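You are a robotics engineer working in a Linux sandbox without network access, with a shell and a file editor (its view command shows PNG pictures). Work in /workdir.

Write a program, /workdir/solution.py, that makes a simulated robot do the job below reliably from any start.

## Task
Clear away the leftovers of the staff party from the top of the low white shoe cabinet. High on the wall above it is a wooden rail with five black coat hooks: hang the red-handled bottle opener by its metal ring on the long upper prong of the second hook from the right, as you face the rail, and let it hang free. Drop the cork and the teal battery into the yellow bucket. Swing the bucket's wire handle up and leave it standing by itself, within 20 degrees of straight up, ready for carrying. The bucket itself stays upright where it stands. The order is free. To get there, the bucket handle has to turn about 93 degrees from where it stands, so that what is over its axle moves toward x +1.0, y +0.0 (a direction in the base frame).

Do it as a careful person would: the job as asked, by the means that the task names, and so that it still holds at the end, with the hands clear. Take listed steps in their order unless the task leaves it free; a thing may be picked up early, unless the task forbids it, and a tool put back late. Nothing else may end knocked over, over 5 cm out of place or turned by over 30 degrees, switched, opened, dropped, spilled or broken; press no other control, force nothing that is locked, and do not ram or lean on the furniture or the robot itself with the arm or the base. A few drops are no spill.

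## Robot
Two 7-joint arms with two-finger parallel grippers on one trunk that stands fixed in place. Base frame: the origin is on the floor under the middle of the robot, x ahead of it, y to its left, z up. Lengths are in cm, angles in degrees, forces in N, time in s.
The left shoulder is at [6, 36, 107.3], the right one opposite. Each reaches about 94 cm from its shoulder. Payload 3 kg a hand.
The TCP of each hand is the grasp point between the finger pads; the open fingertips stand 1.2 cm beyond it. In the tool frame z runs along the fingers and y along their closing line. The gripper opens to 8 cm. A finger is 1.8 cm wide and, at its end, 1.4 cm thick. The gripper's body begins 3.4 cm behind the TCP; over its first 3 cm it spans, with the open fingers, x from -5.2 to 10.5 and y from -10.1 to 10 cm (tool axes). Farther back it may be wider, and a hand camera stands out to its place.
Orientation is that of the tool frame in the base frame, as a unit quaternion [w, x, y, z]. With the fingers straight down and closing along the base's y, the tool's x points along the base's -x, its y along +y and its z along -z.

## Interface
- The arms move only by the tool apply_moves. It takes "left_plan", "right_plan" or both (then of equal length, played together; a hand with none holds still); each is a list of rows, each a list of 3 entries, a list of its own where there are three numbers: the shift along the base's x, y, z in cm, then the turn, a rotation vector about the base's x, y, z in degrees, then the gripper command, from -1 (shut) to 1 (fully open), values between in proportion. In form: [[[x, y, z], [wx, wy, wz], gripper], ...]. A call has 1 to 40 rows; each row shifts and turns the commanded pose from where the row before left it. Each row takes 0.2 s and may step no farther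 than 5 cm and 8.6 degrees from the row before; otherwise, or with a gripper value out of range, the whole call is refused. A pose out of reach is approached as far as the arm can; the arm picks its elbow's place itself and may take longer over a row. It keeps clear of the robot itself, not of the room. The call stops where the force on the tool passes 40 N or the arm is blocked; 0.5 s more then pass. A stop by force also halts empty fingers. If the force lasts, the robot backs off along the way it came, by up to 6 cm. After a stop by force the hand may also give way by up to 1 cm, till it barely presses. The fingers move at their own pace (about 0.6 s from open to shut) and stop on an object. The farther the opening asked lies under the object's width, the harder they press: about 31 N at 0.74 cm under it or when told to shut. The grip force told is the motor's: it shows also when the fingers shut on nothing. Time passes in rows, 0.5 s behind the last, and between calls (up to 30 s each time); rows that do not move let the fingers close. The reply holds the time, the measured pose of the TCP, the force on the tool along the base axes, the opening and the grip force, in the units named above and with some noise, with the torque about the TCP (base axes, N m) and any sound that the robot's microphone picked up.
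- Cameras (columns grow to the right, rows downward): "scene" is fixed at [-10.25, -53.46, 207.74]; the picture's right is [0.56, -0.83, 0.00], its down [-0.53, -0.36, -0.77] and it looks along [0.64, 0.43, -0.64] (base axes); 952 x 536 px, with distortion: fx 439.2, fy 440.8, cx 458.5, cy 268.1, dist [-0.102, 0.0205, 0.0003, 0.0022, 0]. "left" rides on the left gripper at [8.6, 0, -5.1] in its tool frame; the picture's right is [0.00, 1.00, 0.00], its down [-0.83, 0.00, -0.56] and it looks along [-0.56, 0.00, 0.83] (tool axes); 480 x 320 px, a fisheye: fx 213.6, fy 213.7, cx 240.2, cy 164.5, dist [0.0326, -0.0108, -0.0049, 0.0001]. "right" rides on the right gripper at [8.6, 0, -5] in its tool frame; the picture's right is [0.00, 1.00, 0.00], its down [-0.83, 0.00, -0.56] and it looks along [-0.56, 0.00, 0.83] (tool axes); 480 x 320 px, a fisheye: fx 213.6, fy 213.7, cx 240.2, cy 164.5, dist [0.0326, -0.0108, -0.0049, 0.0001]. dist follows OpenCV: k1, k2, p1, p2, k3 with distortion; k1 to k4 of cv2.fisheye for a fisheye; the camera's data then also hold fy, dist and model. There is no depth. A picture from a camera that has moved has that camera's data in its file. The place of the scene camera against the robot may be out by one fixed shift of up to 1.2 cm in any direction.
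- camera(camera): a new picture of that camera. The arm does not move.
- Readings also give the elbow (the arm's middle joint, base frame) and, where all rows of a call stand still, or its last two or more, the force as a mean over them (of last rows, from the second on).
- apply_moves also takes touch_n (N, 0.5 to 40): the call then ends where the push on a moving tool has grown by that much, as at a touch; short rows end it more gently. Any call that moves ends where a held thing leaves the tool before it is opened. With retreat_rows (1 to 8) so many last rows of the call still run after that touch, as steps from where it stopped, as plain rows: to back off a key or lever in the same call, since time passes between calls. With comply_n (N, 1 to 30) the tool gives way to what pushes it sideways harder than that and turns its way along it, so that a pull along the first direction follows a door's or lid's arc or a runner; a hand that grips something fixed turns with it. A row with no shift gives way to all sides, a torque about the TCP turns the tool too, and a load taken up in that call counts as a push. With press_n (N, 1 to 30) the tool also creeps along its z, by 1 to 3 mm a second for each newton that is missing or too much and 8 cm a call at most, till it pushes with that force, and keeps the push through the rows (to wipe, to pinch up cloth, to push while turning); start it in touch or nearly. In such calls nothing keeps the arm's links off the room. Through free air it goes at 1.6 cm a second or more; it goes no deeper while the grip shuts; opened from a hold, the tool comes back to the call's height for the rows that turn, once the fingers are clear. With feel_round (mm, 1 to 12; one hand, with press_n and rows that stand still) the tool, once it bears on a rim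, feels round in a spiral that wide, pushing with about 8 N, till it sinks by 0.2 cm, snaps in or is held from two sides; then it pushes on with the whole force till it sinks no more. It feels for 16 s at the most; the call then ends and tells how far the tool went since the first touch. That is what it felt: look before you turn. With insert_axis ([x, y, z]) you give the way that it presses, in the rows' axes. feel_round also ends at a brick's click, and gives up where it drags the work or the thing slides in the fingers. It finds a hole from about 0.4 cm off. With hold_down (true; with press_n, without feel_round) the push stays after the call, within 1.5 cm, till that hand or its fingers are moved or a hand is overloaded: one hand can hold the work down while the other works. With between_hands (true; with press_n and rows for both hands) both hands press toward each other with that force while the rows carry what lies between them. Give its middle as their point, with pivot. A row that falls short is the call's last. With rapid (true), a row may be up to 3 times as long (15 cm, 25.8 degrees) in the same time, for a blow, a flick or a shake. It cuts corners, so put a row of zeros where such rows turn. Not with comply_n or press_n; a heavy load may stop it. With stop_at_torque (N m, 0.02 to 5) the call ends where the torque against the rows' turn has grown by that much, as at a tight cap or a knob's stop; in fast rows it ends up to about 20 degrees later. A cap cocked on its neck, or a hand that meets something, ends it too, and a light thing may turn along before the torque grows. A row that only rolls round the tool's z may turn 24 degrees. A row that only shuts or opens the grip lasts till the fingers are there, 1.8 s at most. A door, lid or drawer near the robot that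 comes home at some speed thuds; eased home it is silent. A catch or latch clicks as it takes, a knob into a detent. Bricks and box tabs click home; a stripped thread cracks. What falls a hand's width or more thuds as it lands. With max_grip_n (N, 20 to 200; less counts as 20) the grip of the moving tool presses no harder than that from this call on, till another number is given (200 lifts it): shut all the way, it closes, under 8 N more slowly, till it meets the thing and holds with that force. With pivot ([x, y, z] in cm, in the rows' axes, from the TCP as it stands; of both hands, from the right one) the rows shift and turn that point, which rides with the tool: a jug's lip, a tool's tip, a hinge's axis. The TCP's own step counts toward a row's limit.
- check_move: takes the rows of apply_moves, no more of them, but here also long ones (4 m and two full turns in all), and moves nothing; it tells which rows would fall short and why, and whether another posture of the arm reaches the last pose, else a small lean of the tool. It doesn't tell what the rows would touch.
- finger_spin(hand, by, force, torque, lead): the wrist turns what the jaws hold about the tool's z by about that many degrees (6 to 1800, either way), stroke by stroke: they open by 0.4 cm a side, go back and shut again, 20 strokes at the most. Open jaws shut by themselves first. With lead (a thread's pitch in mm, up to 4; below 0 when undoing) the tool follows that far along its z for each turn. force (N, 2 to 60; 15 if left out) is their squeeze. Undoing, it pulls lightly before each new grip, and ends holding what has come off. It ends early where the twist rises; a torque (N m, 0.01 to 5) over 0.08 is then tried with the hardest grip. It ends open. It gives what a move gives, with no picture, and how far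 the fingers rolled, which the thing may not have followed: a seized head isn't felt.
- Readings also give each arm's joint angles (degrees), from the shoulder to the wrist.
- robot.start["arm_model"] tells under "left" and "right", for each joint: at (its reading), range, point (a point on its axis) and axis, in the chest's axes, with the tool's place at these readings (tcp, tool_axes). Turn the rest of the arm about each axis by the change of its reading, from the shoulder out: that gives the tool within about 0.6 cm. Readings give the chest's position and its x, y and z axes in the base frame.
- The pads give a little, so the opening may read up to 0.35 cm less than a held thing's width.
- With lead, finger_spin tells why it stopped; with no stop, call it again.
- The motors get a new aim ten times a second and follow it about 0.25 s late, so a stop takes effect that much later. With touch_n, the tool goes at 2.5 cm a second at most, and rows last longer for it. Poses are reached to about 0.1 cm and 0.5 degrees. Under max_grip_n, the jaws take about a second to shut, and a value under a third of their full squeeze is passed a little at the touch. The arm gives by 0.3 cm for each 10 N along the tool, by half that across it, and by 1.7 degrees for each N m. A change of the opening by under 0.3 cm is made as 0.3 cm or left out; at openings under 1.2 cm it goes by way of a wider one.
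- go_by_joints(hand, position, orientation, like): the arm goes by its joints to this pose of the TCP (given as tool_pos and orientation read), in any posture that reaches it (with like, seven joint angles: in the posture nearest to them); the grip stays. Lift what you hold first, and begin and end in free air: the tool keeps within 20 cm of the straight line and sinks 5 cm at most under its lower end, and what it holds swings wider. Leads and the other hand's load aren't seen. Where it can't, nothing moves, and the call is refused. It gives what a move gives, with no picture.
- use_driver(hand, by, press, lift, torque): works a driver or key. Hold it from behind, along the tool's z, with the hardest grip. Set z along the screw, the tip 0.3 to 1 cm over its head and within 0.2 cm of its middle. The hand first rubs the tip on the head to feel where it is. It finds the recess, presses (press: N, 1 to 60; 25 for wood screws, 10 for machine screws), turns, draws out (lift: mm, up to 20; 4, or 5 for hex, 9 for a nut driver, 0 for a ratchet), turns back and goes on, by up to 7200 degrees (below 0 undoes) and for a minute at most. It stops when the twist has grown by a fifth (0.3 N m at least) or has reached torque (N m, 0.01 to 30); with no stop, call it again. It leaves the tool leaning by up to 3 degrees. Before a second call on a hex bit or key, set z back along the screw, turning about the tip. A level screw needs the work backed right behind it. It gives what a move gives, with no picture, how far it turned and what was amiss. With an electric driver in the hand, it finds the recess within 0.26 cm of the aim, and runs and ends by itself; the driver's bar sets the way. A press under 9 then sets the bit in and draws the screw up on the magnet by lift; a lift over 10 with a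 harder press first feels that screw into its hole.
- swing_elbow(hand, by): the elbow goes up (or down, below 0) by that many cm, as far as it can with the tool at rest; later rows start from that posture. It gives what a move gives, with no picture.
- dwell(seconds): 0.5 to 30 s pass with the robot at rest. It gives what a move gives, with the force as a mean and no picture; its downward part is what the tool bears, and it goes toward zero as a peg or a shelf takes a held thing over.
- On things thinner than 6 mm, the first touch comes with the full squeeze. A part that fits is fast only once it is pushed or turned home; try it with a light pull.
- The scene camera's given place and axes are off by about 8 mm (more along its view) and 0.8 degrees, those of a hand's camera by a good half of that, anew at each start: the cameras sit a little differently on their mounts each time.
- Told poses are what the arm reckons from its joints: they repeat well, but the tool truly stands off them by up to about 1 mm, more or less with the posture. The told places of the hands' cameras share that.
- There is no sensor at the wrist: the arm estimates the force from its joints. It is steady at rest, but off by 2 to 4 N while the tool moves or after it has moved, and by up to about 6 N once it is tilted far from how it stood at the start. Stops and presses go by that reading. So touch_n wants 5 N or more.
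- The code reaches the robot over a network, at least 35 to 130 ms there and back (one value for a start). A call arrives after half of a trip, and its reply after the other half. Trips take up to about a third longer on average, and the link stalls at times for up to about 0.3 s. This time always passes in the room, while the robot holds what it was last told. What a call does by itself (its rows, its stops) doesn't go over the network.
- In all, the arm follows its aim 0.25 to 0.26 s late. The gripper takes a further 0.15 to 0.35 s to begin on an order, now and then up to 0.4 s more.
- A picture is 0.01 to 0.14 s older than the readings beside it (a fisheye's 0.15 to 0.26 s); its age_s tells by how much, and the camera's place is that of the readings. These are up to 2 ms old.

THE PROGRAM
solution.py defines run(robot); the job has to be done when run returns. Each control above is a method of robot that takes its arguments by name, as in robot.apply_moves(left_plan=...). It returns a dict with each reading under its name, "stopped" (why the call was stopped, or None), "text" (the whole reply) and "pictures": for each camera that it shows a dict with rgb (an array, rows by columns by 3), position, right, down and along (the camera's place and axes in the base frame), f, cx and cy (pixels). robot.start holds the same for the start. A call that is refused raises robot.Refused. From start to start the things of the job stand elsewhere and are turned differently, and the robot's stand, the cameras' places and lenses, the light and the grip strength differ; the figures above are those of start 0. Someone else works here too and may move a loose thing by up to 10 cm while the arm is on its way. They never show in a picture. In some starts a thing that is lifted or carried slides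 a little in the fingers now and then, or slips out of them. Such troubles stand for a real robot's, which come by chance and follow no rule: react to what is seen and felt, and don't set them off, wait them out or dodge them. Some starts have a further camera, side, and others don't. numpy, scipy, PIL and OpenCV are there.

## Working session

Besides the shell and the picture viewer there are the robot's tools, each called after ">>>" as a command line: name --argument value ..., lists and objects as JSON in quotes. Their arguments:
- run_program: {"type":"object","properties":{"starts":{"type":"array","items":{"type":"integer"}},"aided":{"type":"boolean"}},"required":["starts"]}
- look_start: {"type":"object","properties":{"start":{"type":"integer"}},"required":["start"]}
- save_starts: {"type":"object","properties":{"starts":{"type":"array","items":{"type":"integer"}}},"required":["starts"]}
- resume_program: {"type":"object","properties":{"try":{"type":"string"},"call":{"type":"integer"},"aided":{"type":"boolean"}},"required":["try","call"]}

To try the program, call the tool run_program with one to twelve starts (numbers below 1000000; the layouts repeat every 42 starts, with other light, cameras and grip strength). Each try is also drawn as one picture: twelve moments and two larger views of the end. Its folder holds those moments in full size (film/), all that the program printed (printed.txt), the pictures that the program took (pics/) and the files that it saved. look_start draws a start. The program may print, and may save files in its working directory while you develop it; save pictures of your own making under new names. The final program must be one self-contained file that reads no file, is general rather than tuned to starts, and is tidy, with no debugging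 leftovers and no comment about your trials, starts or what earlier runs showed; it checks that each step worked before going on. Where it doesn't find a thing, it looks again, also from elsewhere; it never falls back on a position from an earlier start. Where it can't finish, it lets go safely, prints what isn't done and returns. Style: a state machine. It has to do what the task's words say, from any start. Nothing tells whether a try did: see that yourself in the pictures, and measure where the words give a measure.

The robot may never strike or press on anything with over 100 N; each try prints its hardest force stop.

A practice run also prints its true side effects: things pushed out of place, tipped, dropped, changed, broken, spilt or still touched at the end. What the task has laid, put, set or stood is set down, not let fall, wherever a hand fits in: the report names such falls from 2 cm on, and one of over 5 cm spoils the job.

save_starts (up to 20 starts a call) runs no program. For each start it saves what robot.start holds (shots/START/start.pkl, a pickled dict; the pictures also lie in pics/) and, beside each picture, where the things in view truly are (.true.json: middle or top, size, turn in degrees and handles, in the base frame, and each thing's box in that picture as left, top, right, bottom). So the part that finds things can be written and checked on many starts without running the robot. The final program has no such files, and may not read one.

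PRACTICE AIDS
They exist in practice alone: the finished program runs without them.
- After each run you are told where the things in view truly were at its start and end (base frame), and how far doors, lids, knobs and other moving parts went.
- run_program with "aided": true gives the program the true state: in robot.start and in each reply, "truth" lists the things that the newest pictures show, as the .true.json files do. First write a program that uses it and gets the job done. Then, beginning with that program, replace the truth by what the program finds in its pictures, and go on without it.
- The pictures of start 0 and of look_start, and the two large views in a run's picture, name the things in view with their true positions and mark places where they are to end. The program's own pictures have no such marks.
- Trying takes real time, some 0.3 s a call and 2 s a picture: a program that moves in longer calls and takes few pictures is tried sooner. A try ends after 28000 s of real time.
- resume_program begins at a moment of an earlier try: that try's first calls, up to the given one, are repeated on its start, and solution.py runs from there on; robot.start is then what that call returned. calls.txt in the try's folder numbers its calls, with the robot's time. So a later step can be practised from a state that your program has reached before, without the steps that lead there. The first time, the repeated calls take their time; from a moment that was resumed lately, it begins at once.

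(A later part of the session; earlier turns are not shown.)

```bash
cd /workdir; ls; wc -l src/*.py; cat dev/mk.sh; cat src/a_head.py src/b_arm.py
```

```text
__pycache__
dev
pics
runs
shots
solution.py
src
start0
   81 src/a_head.py
  135 src/b_arm.py
  112 src/c_room.py
  284 src/d_body.py
  475 src/e_see.py
  191 src/f_plans.py
  511 src/g_job.py
 1789 total
#!/bin/bash
# mk.sh            -> final program ; mk.sh exp.py -> library + experiment ; mk.sh log -> program + logging
cd /workdir
if [ -z "$1" ]; then cat src/*.py > solution.py
elif [ "$1" = log ]; then cat src/*.py dev/aid.py dev/log.py > solution.py
else cat src/*.py dev/aid.py $1 > solution.py; fi
python3 -m py_compile solution.py
"""Clears the shoe cabinet: cork and battery into the bucket, opener on its hook, handle up.

Lengths are in cm. The room frame has its origin on the floor under the middle of the
cabinet's back edge, u (x) pointing into the wall, v (y) to the left and z up.
"""
import collections
import itertools

import cv2
import numpy as np
from scipy.optimize import least_squares, minimize
from scipy.sparse.csgraph import dijkstra
from scipy.spatial.transform import Rotation

HANDS = ("right", "left")
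UP = np.array([0.0, 0.0, 1.0])

# Sizes of the furniture and of the things.
TOP = 50.0                      # height of the cabinet's top
CABINET = (30.0, 75.0)          # depth and width of that top
WALL_GAP = 0.4                  # between the top's back edge and the wall
RIM_HEIGHT, RIM_RADIUS, FOOT_RADIUS = 26.5, 13.8, 10.6
BAIL_HEIGHT, BAIL_RADIUS, BAIL_REST = 24.5, 14.6, 93.0
PRONG_STANDOFF, PRONG_RADIUS, PRONG_SLOPE = 8.4, 0.38, 51.0     # of a hook's upper prong
CYLINDERS = {"battery": (1.3, 4.8), "cork": (1.2, 3.5)}     # radius, length
# The opener, along its length from its middle: the red handle's radii and the ring's opening.
HANDLE = ((-7.0, 0.4), (-6.3, 1.0), (-4.2, 1.15), (-1.0, 0.96), (1.85, 0.73))
RING, RING_BAR = 5.3, 0.29
RING_SIDE = ((2.9, 0.55), (3.55, 1.55), (4.0, 1.78), (6.0, 1.78), (6.5, 1.58), (6.71, 1.1), (6.71, 0.0))
OPENER_HEIGHT, OPENER_SLOPE = 0.83, 4.2                         # as it lies, ring end down

GRASP_PLAY = 2.3                    # how much wider than a thing the fingers open for it
GRASP_OPENING = 2.3 + GRASP_PLAY    # across the cork, the battery or the opener's handle


# ---------------------------------------------------------------- geometry

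def unit(v):
    v = np.asarray(v, float)
    return v / np.linalg.norm(v, axis=-1, keepdims=True)


def turn(axis, degrees):
    """Rotation matrix (or a stack of them) about an axis."""
    return Rotation.from_rotvec(np.radians(degrees)[..., None] * unit(axis)).as_matrix()


def heading(degrees):
    a = np.radians(degrees)
    return np.stack([np.cos(a), np.sin(a), np.zeros_like(a)], -1)


def bearing(v):
    return np.degrees(np.arctan2(v[1], v[0]))


def frame(z, x):
    """Axes (as columns) with this z, and with x as near to the given one as it can be."""
    z = unit(z)
    x = unit(x - z * np.sum(x * z, -1, keepdims=True))
    return np.stack([x, np.cross(z, x), np.broadcast_to(z, x.shape)], -1)


def grid(*axes):
    return np.array(list(itertools.product(*axes)), float)


def circle(radius, z=0.0, count=24):
    return radius * heading(np.linspace(0, 360, count, endpoint=False)) + z * UP


def box_distance(points, low, high):
    d = np.maximum(np.asarray(low) - points, points - np.asarray(high))
    return np.linalg.norm(np.maximum(d, 0), axis=-1) + np.minimum(d.max(-1), 0)


def segment_distance(points, a, b):
    t = np.clip((points - a) @ (b - a) / ((b - a) @ (b - a)), 0, 1)
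    return np.linalg.norm(points - a - t[..., None] * (b - a), axis=-1)


# ---------------------------------------------------------------- arm model

# Balls that cover the right arm: link, place from the shoulder with all joints at zero,
# radius. The left arm is its mirror image.
LINK_BALLS = np.array([
    (1, 0, 7, 0, 6.5), (1, 0, -7, 0, 6.5), (1, 0, 0, 12, 6.5), (1, 0, 0, 18, 6.0),
    (2, 0, 0, 23, 6.0), (2, 4, 4, 28, 5.8), (2, 8.2, 5.8, 31.6, 5.6),
    (3, 8.2, -5.8, 31.6, 5.6), (3, 8.2, 0, 31.6, 5.6), (3, 4, -4, 36, 5.8), (3, 0, 0, 41, 6.0),
    (4, 0, 0, 46, 5.8), (4, 0, 3.5, 51, 5.0), (4, 0, 7.5, 56, 3.6), (4, 0, 8.5, 60, 3.6),
    (4, 0, 8.5, 64, 3.8), (4, 0, 8, 70, 5.0), (4, 0, 3.5, 70, 5.0),
    (5, 0, 0, 70, 5.0), (5, -4.5, 0, 70, 5.0), (5, -8.8, 0, 65.5, 5.0), (5, -8.8, 0, 71, 5.0),
    (6, -8.8, 0, 77, 4.8), (6, -8.8, 6.3, 78.3, 2.8), (6, -8.8, -6.3, 78.3, 2.8)])
SHOULDER_BALLS, WRIST_BALL = 2, 16      # the balls that stay in place; the first of the wrist
HAND_BULK = np.array([(0, -6, -7, 6), (0, 6, -7, 6), (0, 0, -2, 6), (8, 0, -6, 5), (6, 0, 3, 6)])
FINGER_BALLS = 20


def hand_balls(opening):
    """Balls (x, y, z, radius) that cover the gripper, in tool axes; the fingers come first."""
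    half = opening / 2
    fingers = [(x, side * (half + y), z, 0.3) for side in (-1, 1) for x in (-0.6, 0.6)
               for y, z in ((0.3, 0.9), (1.1, 0.9), (0.3, -0.4), (1.2, -0.4), (2.3, -2.4))]
    body = [(x, y, z, 1.0) for x, z in ((-1.1, -4.4), (1.1, -4.4), (-1.6, -7.5), (1.6, -7.5),
                                        (-1.8, -10.8), (1.8, -10.8))
            for y in np.linspace(-9.2, 9.2, 9)]
    block = [(-4.4, y, z, 0.9) for y in (-1.2, 1.2) for z in (-5.2, -8.0)]
    camera = [(9.3, 0, -6.4, 2.1), (6.5, 0, -8.0, 1.0), (4.0, 0, -9.0, 1.2)]
    return np.array(fingers + body + block + camera)


class Arm:
    """Kinematics of one arm; every method takes a stack of postures (radians)."""

    def __init__(self, start, hand):
        model = start["arm_model"][hand]
        chest, origin = np.array(start["chest axes"]).T, np.array(start["chest position"])
        self.low, self.high = np.radians(model["range"]).T + [[0.008], [-0.008]]
        self.home = np.radians(model["at"])
        self.points = np.array(model["point"]) @ chest.T + origin
        self.axes = unit(np.array(model["axis"]) @ chest.T)
        self.tcp = chest @ model["tcp"] + origin
        self.tool = Rotation.from_matrix(chest @ np.array(model["tool_axes"]).T).as_matrix()
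        self.shoulder = self.points[0]
        self.skew = np.array([np.cross(np.eye(3), axis) for axis in self.axes])
        straight = self.chain(np.zeros((1, 7)))
        self.ball_link = LINK_BALLS[:, 0].astype(int)
        places = (LINK_BALLS[:, 1:4] * [1, 1 if hand == "right" else -1, 1]) @ chest.T
        self.ball_place = [(self.shoulder + place - straight[i][1][0]) @ straight[i][0][0]
                           for i, place in zip(self.ball_link, places)]
        low = np.maximum(self.low, np.radians([-120, -60, -75, 35, -150, -30, -205]))
        high = np.minimum(self.high, np.radians([120, 95, 75, 155, 150, 130, 115]))
        self.seeds = np.random.default_rng(0).uniform(low, high, (30000, 7))
        self.seed_keys = self.key(*self.pose(self.seeds))

    def chain(self, q):
        """Rotation and shift of each link against the posture of the model."""
        angle = (q - self.home)[:, :, None, None]
        rot, shift, links = np.eye(3)[None], np.zeros((1, 3)), []
        for i, (point, k) in enumerate(zip(self.points, self.skew)):
            joint = rot @ point + shift
            rot = rot @ (np.eye(3) + np.sin(angle[:, i]) * k + (1 - np.cos(angle[:, i])) * (k @ k))
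            shift = joint - rot @ point
            links.append((rot, shift))
        return links

    def pose(self, q):
        rot, shift = self.chain(np.atleast_2d(q))[-1]
        return rot @ self.tcp + shift, rot @ self.tool

    def bulk(self, q):
        """Places and radii of the links' balls, followed by a few large ones for the gripper."""
        links = self.chain(np.atleast_2d(q))
        places = [links[i][0] @ place + links[i][1] for i, place in zip(self.ball_link, self.ball_place)]
        places += [links[-1][0] @ (self.tcp + self.tool @ ball[:3]) + links[-1][1] for ball in HAND_BULK]
        return np.stack(places, 1), np.r_[LINK_BALLS[:, 4], HAND_BULK[:, 3]]

    @staticmethod
    def key(p, rot):
        return np.hstack([p - 20 * rot[:, :, 2], 18 * rot[:, :, 2], 10 * rot[:, :, 0]])

    def shortfall(self, p, rot):
        """Quick estimate of how far the wrist would be beyond its reach (below 0: within)."""
        to_hand = p - 20.7 * rot[:, :, 2] - self.shoulder
        ahead = unit(to_hand * [1, 1, 0])
        # The upper arm cannot point far below the level, which shortens the reach downward.
        from_elbow = to_hand - (30.0 * ahead - 12.8 * UP)
        low = from_elbow[:, 2] < -0.45 * np.sum(from_elbow * ahead, 1)
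        to_hand = np.where(low[:, None], from_elbow, to_hand)
        along = np.sum(to_hand * rot[:, :, 2], 1)
        across = np.sqrt(np.maximum(np.sum(to_hand ** 2, 1) - along ** 2, 0))
        return np.hypot(along, across - 8.8) - np.where(low, 39.25, 71.85)

    def solve(self, p, rot, q, steps=40):
        """Postures for the poses, by damped least squares from q, and which are reached."""
        q = np.array(np.broadcast_to(q, (len(p), 7)))
        busy = np.arange(len(p))
        for _ in range(steps):
            links = self.chain(q[busy])
            tcp, tool = links[-1][0] @ self.tcp + links[-1][1], links[-1][0] @ self.tool
            twist = Rotation.from_matrix(rot[busy] @ tool.transpose(0, 2, 1)).as_rotvec()
            error = np.hstack([p[busy] - tcp, 20 * twist])
            size = np.linalg.norm(error, axis=1)
            axes = np.stack([r @ a for (r, _), a in zip(links, self.axes)], 1)
            joints = np.stack([r @ c + s for (r, s), c in zip(links, self.points)], 1)
            jac = np.concatenate([np.cross(axes, tcp[:, None] - joints), 20 * axes], 2)
            normal = jac.transpose(0, 2, 1) @ jac + (0.3 + 2 * size)[:, None, None] * np.eye(6)
            step = (jac @ np.linalg.solve(normal, error[..., None]))[..., 0]
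            step /= np.maximum(1, np.abs(step).max(1) / 0.4)[:, None]
            step, busy = step[size > 0.03], busy[size > 0.03]
            if not len(busy):
                break
            q[busy] = np.clip(q[busy] + step, self.low, self.high)
            q[busy, 3] = np.maximum(q[busy, 3], np.radians(32.5))
        return q, ~np.isin(np.arange(len(p)), busy)

    def postures(self, p, rot, near, count=5):
        """Several postures for each pose, one of them from near: the poses' indices and the postures."""
        keys = self.key(p, rot)
        gap = np.sum(self.seed_keys ** 2, 1) - 2 * keys @ self.seed_keys.T
        seeds = self.seeds[np.argpartition(gap, count, axis=1)[:, :count]]
        seeds = np.concatenate([seeds, near[:, None]], 1)
        index = np.repeat(np.arange(len(p)), count + 1)
        q, reached = self.solve(p[index], rot[index], seeds.reshape(-1, 7))
        return index[reached], q[reached]

    def awkwardness(self, q):
        """Cost of a posture: joints near their ends, arm stretched, elbow or wrist twisted."""
        slack = np.degrees(np.minimum(q - self.low, self.high - q))
        d = np.degrees(q)
        return (np.sum(np.maximum(0, 1 - slack / 15) ** 2, 1) * 1.5
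                + np.maximum(0, 1 - (d[:, 3] - 32) / 25) ** 2
                + 0.6 * (d[:, 2] / 90) ** 2 + 0.3 * (d[:, 4] / 90) ** 2
                + (np.maximum(0, -d[:, 1] - 30) / 30) ** 2)
```

```bash
cd /workdir; cat src/c_room.py src/d_body.py
```

```text
# ---------------------------------------------------------------- room model

class Room:
    """The cabinet's place, as measured, and what the arms have to keep clear of."""

    # Boxes in the room frame.
    BOXES = {"cabinet": ((-30.5, -38, 0), (0, 38, TOP)), "drawer": ((-36, -10, 30), (-30, 10, 47)),
             "rail": ((-8.6, -37, 158), (1, 37, 171)), "key box": ((-42, 66.5, 127), (-7, 80, 169))}
    FREE = ((-150, -61, 0), (WALL_GAP, 74, 220))
    # Boxes in the base frame: the robot's platform and mast.
    OWN = (((-21, -49, 0), (19, 49, 75)), ((-32, -10, 75), (-5, 10, 172)))

    def __init__(self, x, y, yaw):
        self.settle(x, y, yaw)
        self.bucket = None              # middle of the bucket's foot
        self.bail_way = -self.ahead     # where the handle points when it lies level
        self.bail_angle = BAIL_REST     # from straight up, toward bail_way
        self.things = {}                # name -> Thing that lies on the cabinet

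    def settle(self, x, y, yaw):
        self.origin, self.yaw, self.axes = np.array([x, y, 0.0]), yaw, turn(UP, yaw)
        self.ahead, self.left = self.axes[:, 0], self.axes[:, 1]

    def local(self, points):
        return (points - self.origin) @ self.axes

    def place(self, local):
        return np.asarray(local, float) @ self.axes.T + self.origin

    def on_top(self, points, margin=0.0):
        u, v, _ = np.moveaxis(self.local(points), -1, 0)
        return (u < margin) & (u > -CABINET[0] - margin) & (np.abs(v) < CABINET[1] / 2 + margin)

    def from_brink(self, points):
        """How far the points are inside the edges over which a thing could fall off the top."""
        u, v, _ = np.moveaxis(self.local(points), -1, 0)
        return np.minimum(u + CABINET[0], CABINET[1] / 2 - np.abs(v))

    def bail_point(self, angle, radius=BAIL_RADIUS):
        a = np.radians(angle)[..., None]
        return self.bucket + BAIL_HEIGHT * UP + radius * (np.sin(a) * self.bail_way + np.cos(a) * UP)

    def distance(self, points, skip=()):
        """Distance from each point to the nearest obstacle; skip names what to leave out."""
        local = self.local(points)
        d = np.minimum(local - self.FREE[0], self.FREE[1] - local).min(-1)
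        for name, box in self.BOXES.items():
            if name not in skip:
                d = np.minimum(d, box_distance(local, *box))
        for box in self.OWN:
            d = np.minimum(d, box_distance(points, *box))
        for name, thing in self.things.items():
            if name not in skip:
                a, b, radius = thing.capsule()
                d = np.minimum(d, segment_distance(points, a, b) - radius)
        if self.bucket is None:
            return d
        off = points - self.bucket
        r = np.hypot(off[..., 0], off[..., 1])
        foot, rim = np.array([FOOT_RADIUS, 0]), np.array([RIM_RADIUS - 0.4, RIM_HEIGHT - 0.4])
        d = np.minimum(d, segment_distance(np.stack([r, off[..., 2]], -1), foot, rim) - 0.45)
        if "hollow" not in skip:
            d = np.where(r < FOOT_RADIUS + (rim - foot)[0] * off[..., 2] / rim[1],
                         np.minimum(d, off[..., 2] - RIM_HEIGHT), d)
        if "bail" not in skip:
            off = off - BAIL_HEIGHT * UP
            out = unit(self.bail_point(self.bail_angle) - self.bail_point(0, 0))
            axle = np.cross(UP, self.bail_way)
            a, b, c = off @ out, off @ axle, off @ np.cross(out, axle)
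            flat = np.where(a > 0, np.hypot(a, b) - BAIL_RADIUS, np.hypot(a, np.abs(b) - BAIL_RADIUS))
            d = np.minimum(d, np.hypot(flat, c) - np.where(np.abs(b) < 7, 1.2, 0.6))
        return d


class Thing:
    """A loose thing: the middle of its body and its axes (x along its length)."""

    def __init__(self, name, centre, axes):
        self.name, self.centre, self.axes = name, np.asarray(centre, float), axes
        self.along = axes[:, 0]

    def moved(self, p, rot):
        """From tool axes into the base frame, with the tool at this pose."""
        return Thing(self.name, p + rot @ self.centre, rot @ self.axes)

    def seen_from(self, p, rot):
        """From the base frame into the axes of the tool at this pose."""
        return Thing(self.name, (self.centre - p) @ rot, rot.T @ self.axes)

    def standing(self):
        return abs(self.along[2]) > 0.7

    def ring(self):
        return self.centre + RING * self.along

    def balls(self):
        """Balls (x, y, z, radius) that cover the thing."""
        if self.name == "opener":
            own = [(x, 0, 0, radius) for x, radius in HANDLE]
            own += [(x, side * y, 0, RING_BAR) for x, y in RING_SIDE[2:-1] for side in (-1, 1)]
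        else:
            radius, length = CYLINDERS[self.name]
            own = [(x, 0, 0, radius) for x in (radius - length / 2, 0, length / 2 - radius)]
        own = np.array(own)
        return np.column_stack([self.centre + own[:, :3] @ self.axes.T, own[:, 3]])

    def capsule(self):
        radius, length = CYLINDERS.get(self.name, (1.7, 15.5))
        half = (length / 2 - 0.6 * radius) * self.along
        return self.centre - half, self.centre + half, radius


# ---------------------------------------------------------------- moving

# A pose (p, rot) of a family, its posture q, the fingers' opening and the posture to come from.
Plan = collections.namedtuple("Plan", "cost hand values p rot q opening before")
EASY, BARRED = 5.0, 100.0       # costs up to which a pose leaves room for errors, from which it is ruled out


class Trouble(Exception):
    """A step did not go as planned; the state machine decides what comes next."""


class Body:
    """Plans and makes the arms' moves, and keeps the newest readings."""

    def __init__(self, robot):
        self.robot, self.readings = robot, dict(robot.start)
        self.arms = {hand: Arm(robot.start, hand) for hand in HANDS}
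        self.opening = {hand: self.width(hand) for hand in HANDS}      # as last ordered
        self.hand = None        # the arm at work; the other one waits where it began
        self.held = None        # the Thing in its fingers, in tool axes
        self.room = None
        self.random = np.random.default_rng(1)

    def width(self, hand):
        return self.readings[hand + "_width"]

    def force(self, hand):
        return np.array(self.readings[hand + "_ft_force"])

    def joints(self, hand):
        return np.radians(self.readings[hand + "_joint angles"])

    def pose(self, hand):
        w, x, y, z = self.readings[hand + "_orientation"]
        return np.array(self.readings[hand + "_tool_pos"]), Rotation.from_quat([x, y, z, w]).as_matrix()

    # -- planning

    def hand_clearance(self, hand, p, rot, opening=None, skip=()):
        """Clearance of the gripper and its load; fingers and load may pass a little nearer."""
        opening = self.width(hand) if opening is None else opening
        load = self.held.balls() if self.held and "load" not in skip else np.zeros((0, 4))
        balls = np.vstack([load, hand_balls(opening)])
        gap = self.room.distance(p[:, None] + balls[:, :3] @ rot.transpose(0, 2, 1), skip) - balls[:, 3]
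        gap[:, :len(load) + FINGER_BALLS] += 0.35
        return gap.min(1)

    def arm_clearance(self, hand, q):
        """Clearance of the links from the room, and of links and gripper from the robot."""
        arm, other = self.arms[hand], self.arms[HANDS[hand == HANDS[0]]]
        own, radii = arm.bulk(q)
        theirs, their_radii = other.bulk(other.home)
        links = slice(SHOULDER_BALLS, len(LINK_BALLS))
        gap = (self.room.distance(own[:, links]) - radii[links]).min(1)
        square = (np.sum(own ** 2, 2)[..., None] + np.sum(theirs[0] ** 2, 1) - 2 * own @ theirs[0].T)
        apart = np.sqrt(np.maximum(square, 0)) - radii[:, None] - their_radii
        column = segment_distance(own[:, WRIST_BALL:], arm.shoulder + 8 * UP, arm.shoulder - 33 * UP)
        folded = np.minimum(162 - np.degrees(q[:, 3]), 145 - np.degrees(q[:, 5]))
        return np.min([gap, apart.min((1, 2)) - 2, (column - radii[WRIST_BALL:]).min(1) - 13, folded], 0)

    def clearance(self, hand, q, opening=None, skip=()):
        return np.minimum(self.hand_clearance(hand, *self.arms[hand].pose(q), opening, skip),
                          self.arm_clearance(hand, q))

    def rate(self, hand, p, rot, cost, near, opening=None, skip=(), need=0.6, want=2.5, keep=60):
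        """Postures for the most promising of the poses: their indices, postures and costs."""
        arm = self.arms[hand]

        def tightness(gap, need, want):
            lack = np.clip((want - gap) / (want - need), 0, 1)
            return 3 * lack ** 2 + (gap < need) * (BARRED + 30 * (need - gap))

        short = arm.shortfall(p, rot)
        cost = cost + np.maximum(0, 1 + short / 2.5) ** 2
        index = np.flatnonzero(short < 0)
        index = index[np.argsort(cost[index])[:2500]]
        if not len(index):
            return []
        cost[index] += tightness(self.hand_clearance(hand, p[index], rot[index], opening, skip), need, want)
        index = index[np.argsort(cost[index])]
        allowed = index[keep:][cost[index[keep:]] < BARRED]
        index = np.r_[index[:keep], self.random.permutation(allowed)[:keep]]
        which, q = arm.postures(p[index], rot[index], near[index])
        if not len(which):
            return []
        total = (cost[index[which]] + tightness(self.arm_clearance(hand, q), need + 0.3, 5.0)
                 + arm.awkwardness(q) + 0.12 * np.linalg.norm(q - self.joints(hand), axis=1))
        return list(zip(index[which], q, total))

    def search(self, hand, make, low, high, approach=lambda plan: plan.q, count=5000, **rules):
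        """The best pose of a family: make(values) gives positions, axes and costs.

        Draws values between low and high, then again and again round the best ones. approach(plan)
        gives the posture to come from, or None to turn the pose down. Returns a Plan, or None.
        """
        low, high, found = np.array(low, float), np.array(high, float), []
        for stage, spread in enumerate((0.2, 0.12, 0.05, 0.1, 0.05, 0.03, 0.02)[:count]):
            if found:
                parents = [found[i] for i in self.random.integers(min(25, len(found)), size=700)]
                values = np.array([plan.values for plan in parents])
                values = np.clip(values + spread * (high - low) * self.random.normal(size=values.shape), low, high)
                near = np.array([plan.q for plan in parents]) + spread * self.random.normal(size=(700, 7))
            else:
                values = self.random.uniform(low, high, (count * (1 + stage), len(low)))
                near = np.tile(self.joints(hand), (len(values), 1))
            p, rot, cost = make(values)
            found += [Plan(total, hand, values[i], p[i], rot[i], q, rules.get("opening"), None)
                      for i, q, total in self.rate(hand, p, rot, cost, near, **rules)]
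            found.sort(key=lambda plan: plan.cost)
            if stage >= 2 and not (found and EASY < found[0].cost < 3 * BARRED):
                break
        found = [plan for plan in found if plan.cost < BARRED]
        for rank in np.unique(np.geomspace(1, len(found), 70).astype(int)) if found else ():
            before = approach(found[rank - 1])
            if before is not None:
                return found[rank - 1]._replace(before=before)
        return None

    def search_both(self, *family, **rules):
        """The best Plan with either hand, or None; a change of hands has to be worth while."""
        first = self.hand or HANDS[0]
        plan = self.search(first, *family, **rules)
        if self.held or (plan and plan.cost < 2.5):
            return plan
        other = self.search(HANDS[first == HANDS[0]], *family, **rules)
        return other if other and (plan is None or other.cost + 1 < plan.cost) else plan

    def trace(self, hand, q, poses, opening=None, skip=(), need=0.4):
        """The posture after following the poses from q, or None if that is not clear."""
        arm, path = self.arms[hand], [q]
        for p, rot in poses:
            q, reached = arm.solve(p[None], rot[None], path[-1])
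            if not reached[0] or np.abs(q[0] - path[-1]).max() > 0.6:
                return None
            path.append(q[0])
        return path[-1] if self.clearance(hand, np.array(path[1:]), opening, skip).min() > need else None

    def back_off(self, plan, shifts, opening=None, skip=(), need=0.4):
        """The posture after the first of the straight shifts from the planned pose that is clear, or None."""
        for by in np.atleast_2d(shifts):
            q = self.trace(plan.hand, plan.q, line(plan.p, plan.rot, by), opening, skip, need)
            if q is not None:
                return q
        return None

    def waypoints(self, arm, ends, scatter):
        """Postures that withdraw from either end toward the shoulder, and others between those."""
        random, near = self.random, np.repeat(ends, 30, 0)
        p, rot = arm.pose(near)
        inward = unit(arm.shoulder - p) * random.uniform(0, 1, (60, 3)) * random.uniform(8, 50, (60, 1))
        near = arm.solve(p + inward, rot, near, 12)[0]
        share, homeward, spread = random.uniform(0, 1, (3, 600, 1))
        between = share * random.choice(near[:30], 600) + (1 - share) * random.choice(near[30:], 600)
        between += homeward ** 2 * (arm.home - between) * [0, 1, 1, 1, 1, 1, 0]
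        between[:, 3] += random.uniform(0, 0.6, 600)
        between += scatter * spread * random.normal(size=between.shape)
        return np.clip(np.vstack([near, between]), arm.low + 0.02, arm.high - 0.02)

    def route(self, hand, goal):
        """Postures to pass on a short clear way to the goal; a load stays over the cabinet if it can."""
        arm, ends = self.arms[hand], np.array([self.joints(hand), goal])
        end_keys, end_gaps = arm.key(*arm.pose(ends)), self.clearance(hand, ends) - 0.35

        def survey(q):
            """Which postures are clear (near the ends less room will do), their keys and their weights."""
            p, rot = arm.pose(q)
            keys = arm.key(p, rot)
            need = (end_gaps + margin / 40 * np.linalg.norm(keys[:, None] - end_keys, axis=2)).min(1)
            astray = ~self.room.on_top(p, -4) & (self.held is not None)
            clear = self.clearance(hand, q) > np.minimum(need, margin)
            return clear, np.hstack([keys, 8 * q]), 1 + 1.5 * astray

        def length(a, b):
            clear, keys, weights = survey(np.linspace(a, b, 2 + int(np.abs(b - a).max() / 0.045)))
            return np.linalg.norm(np.diff(keys, axis=0), axis=1) @ weights[1:] + 8 if clear.all() else np.inf

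        for margin, scatter in ((4.0, 0.25), (3.0, 0.5), (2.0, 0.3), (1.5, 0.9)):
            if self.held is None and np.isfinite(length(*ends)):
                return ends
            # A road map, whose roads are checked only once a shortest way leads along them.
            stops = self.waypoints(arm, ends, scatter)
            stops = np.vstack([ends, stops[survey(stops)[0]][:150]])
            _, keys, weights = survey(stops)
            roads = np.linalg.norm(keys[:, None] - keys, axis=2)
            roads = roads * (1 + roads / 150) * (weights[:, None] + weights) / 2 + 8
            checked = np.zeros(roads.shape, bool)
            for _ in range(150):
                path = shortest(roads)
                legs = [(a, b) for a, b in zip(path, path[1:]) if not checked[a, b]]
                if not legs:
                    break
                for a, b in legs:
                    roads[a, b] = roads[b, a] = length(stops[a], stops[b])
                    checked[a, b] = checked[b, a] = True
            path = shortest(np.where(checked, roads, np.inf))
            if path[-1] == 1:
                return stops[path]
        raise Trouble("no clear way for the %s arm" % hand)

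    # -- acting

    def call(self, control, **arguments):
        """Makes a call; returns why it was stopped, or None."""
        try:
            self.readings.update(control(**arguments))
        except self.robot.Refused as refusal:
            raise Trouble("a move was refused: %s" % refusal)
        return self.readings["stopped"]

    def take_posture(self, hand, goal, splits=2):
        """One move by the joints; if the robot refuses it, it is made in two halves."""
        p, rot = self.arms[hand].pose(goal)
        try:
            stopped = self.call(self.robot.go_by_joints, hand=hand, position=p[0].tolist(),
                                orientation=np.roll(Rotation.from_matrix(rot[0]).as_quat(), 1).tolist(),
                                like=np.degrees(goal).tolist())
        except Trouble:
            if not splits:
                raise
            for q in ((self.joints(hand) + goal) / 2, goal):
                self.take_posture(hand, q, splits - 1)
        else:
            if stopped:
                raise Trouble(stopped)

    def travel(self, hand, goal):
        """Takes the arm to a posture through free air, in short legs."""
        if self.hand not in (None, hand):
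            self.park()
        stops, self.hand = self.route(hand, goal), hand
        for a, b in zip(stops, stops[1:]):
            legs = int(np.ceil(np.max(np.abs(b - a) / [0.6, 0.5, 0.6, 0.6, 0.9, 0.7, 1.3])))
            for q in np.linspace(a, b, legs + 1)[1:]:
                self.take_posture(hand, q)

    def park(self):
        if self.hand:
            self.travel(self.hand, self.arms[self.hand].home)
        self.hand = None

    def glide(self, hand, poses, step=2.5, **options):
        """Moves the tool along straight lines through the poses; returns why it was stopped."""
        rows, (p, rot) = [], self.pose(hand)
        for to_p, to_rot in poses:
            shift, twist = to_p - p, Rotation.from_matrix(to_rot @ rot.T).as_rotvec(degrees=True)
            count = 1 + int(max(np.linalg.norm(shift) / step, np.linalg.norm(twist) / min(8, 3 * step)))
            rows += [[(shift / count).tolist(), (twist / count).tolist(), self.opening[hand] / 4 - 1]] * count
            p, rot = to_p, to_rot
        for first in range(0, len(rows), 40):
            stopped = self.call(self.robot.apply_moves, **{hand + "_plan": rows[first:first + 40]}, **options)
            if stopped:
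                return stopped
        return None

    def shift(self, hand, by, step=2.5, **options):
        p, rot = self.pose(hand)
        return self.glide(hand, [(p + by, rot)], step, **options)

    def grip(self, hand, opening):
        """Sets the fingers, waits for them and returns the opening that is read."""
        self.opening[hand] = float(np.clip(opening, 0, 8))
        row = [[0, 0, 0], [0, 0, 0], self.opening[hand] / 4 - 1]
        self.call(self.robot.apply_moves, **{hand + "_plan": [row] * 3})
        return self.width(hand)

    def release(self, by=GRASP_PLAY):
        self.held = None
        self.grip(self.hand, self.width(self.hand) + by)


def shortest(roads):
    """The stops on the shortest way from stop 0 to stop 1; only stop 0 if there is none."""
    previous, path = dijkstra(roads, indices=1, return_predecessors=True)[1], [0]
    while previous[path[-1]] >= 0:
        path.append(previous[path[-1]])
    return path


def line(p, rot, by, step=2.5):
    """Poses along a straight shift from p."""
    count = max(1, int(np.ceil(np.linalg.norm(by) / step)))
    return [(p + by * (i + 1) / count, rot) for i in range(count)]
```

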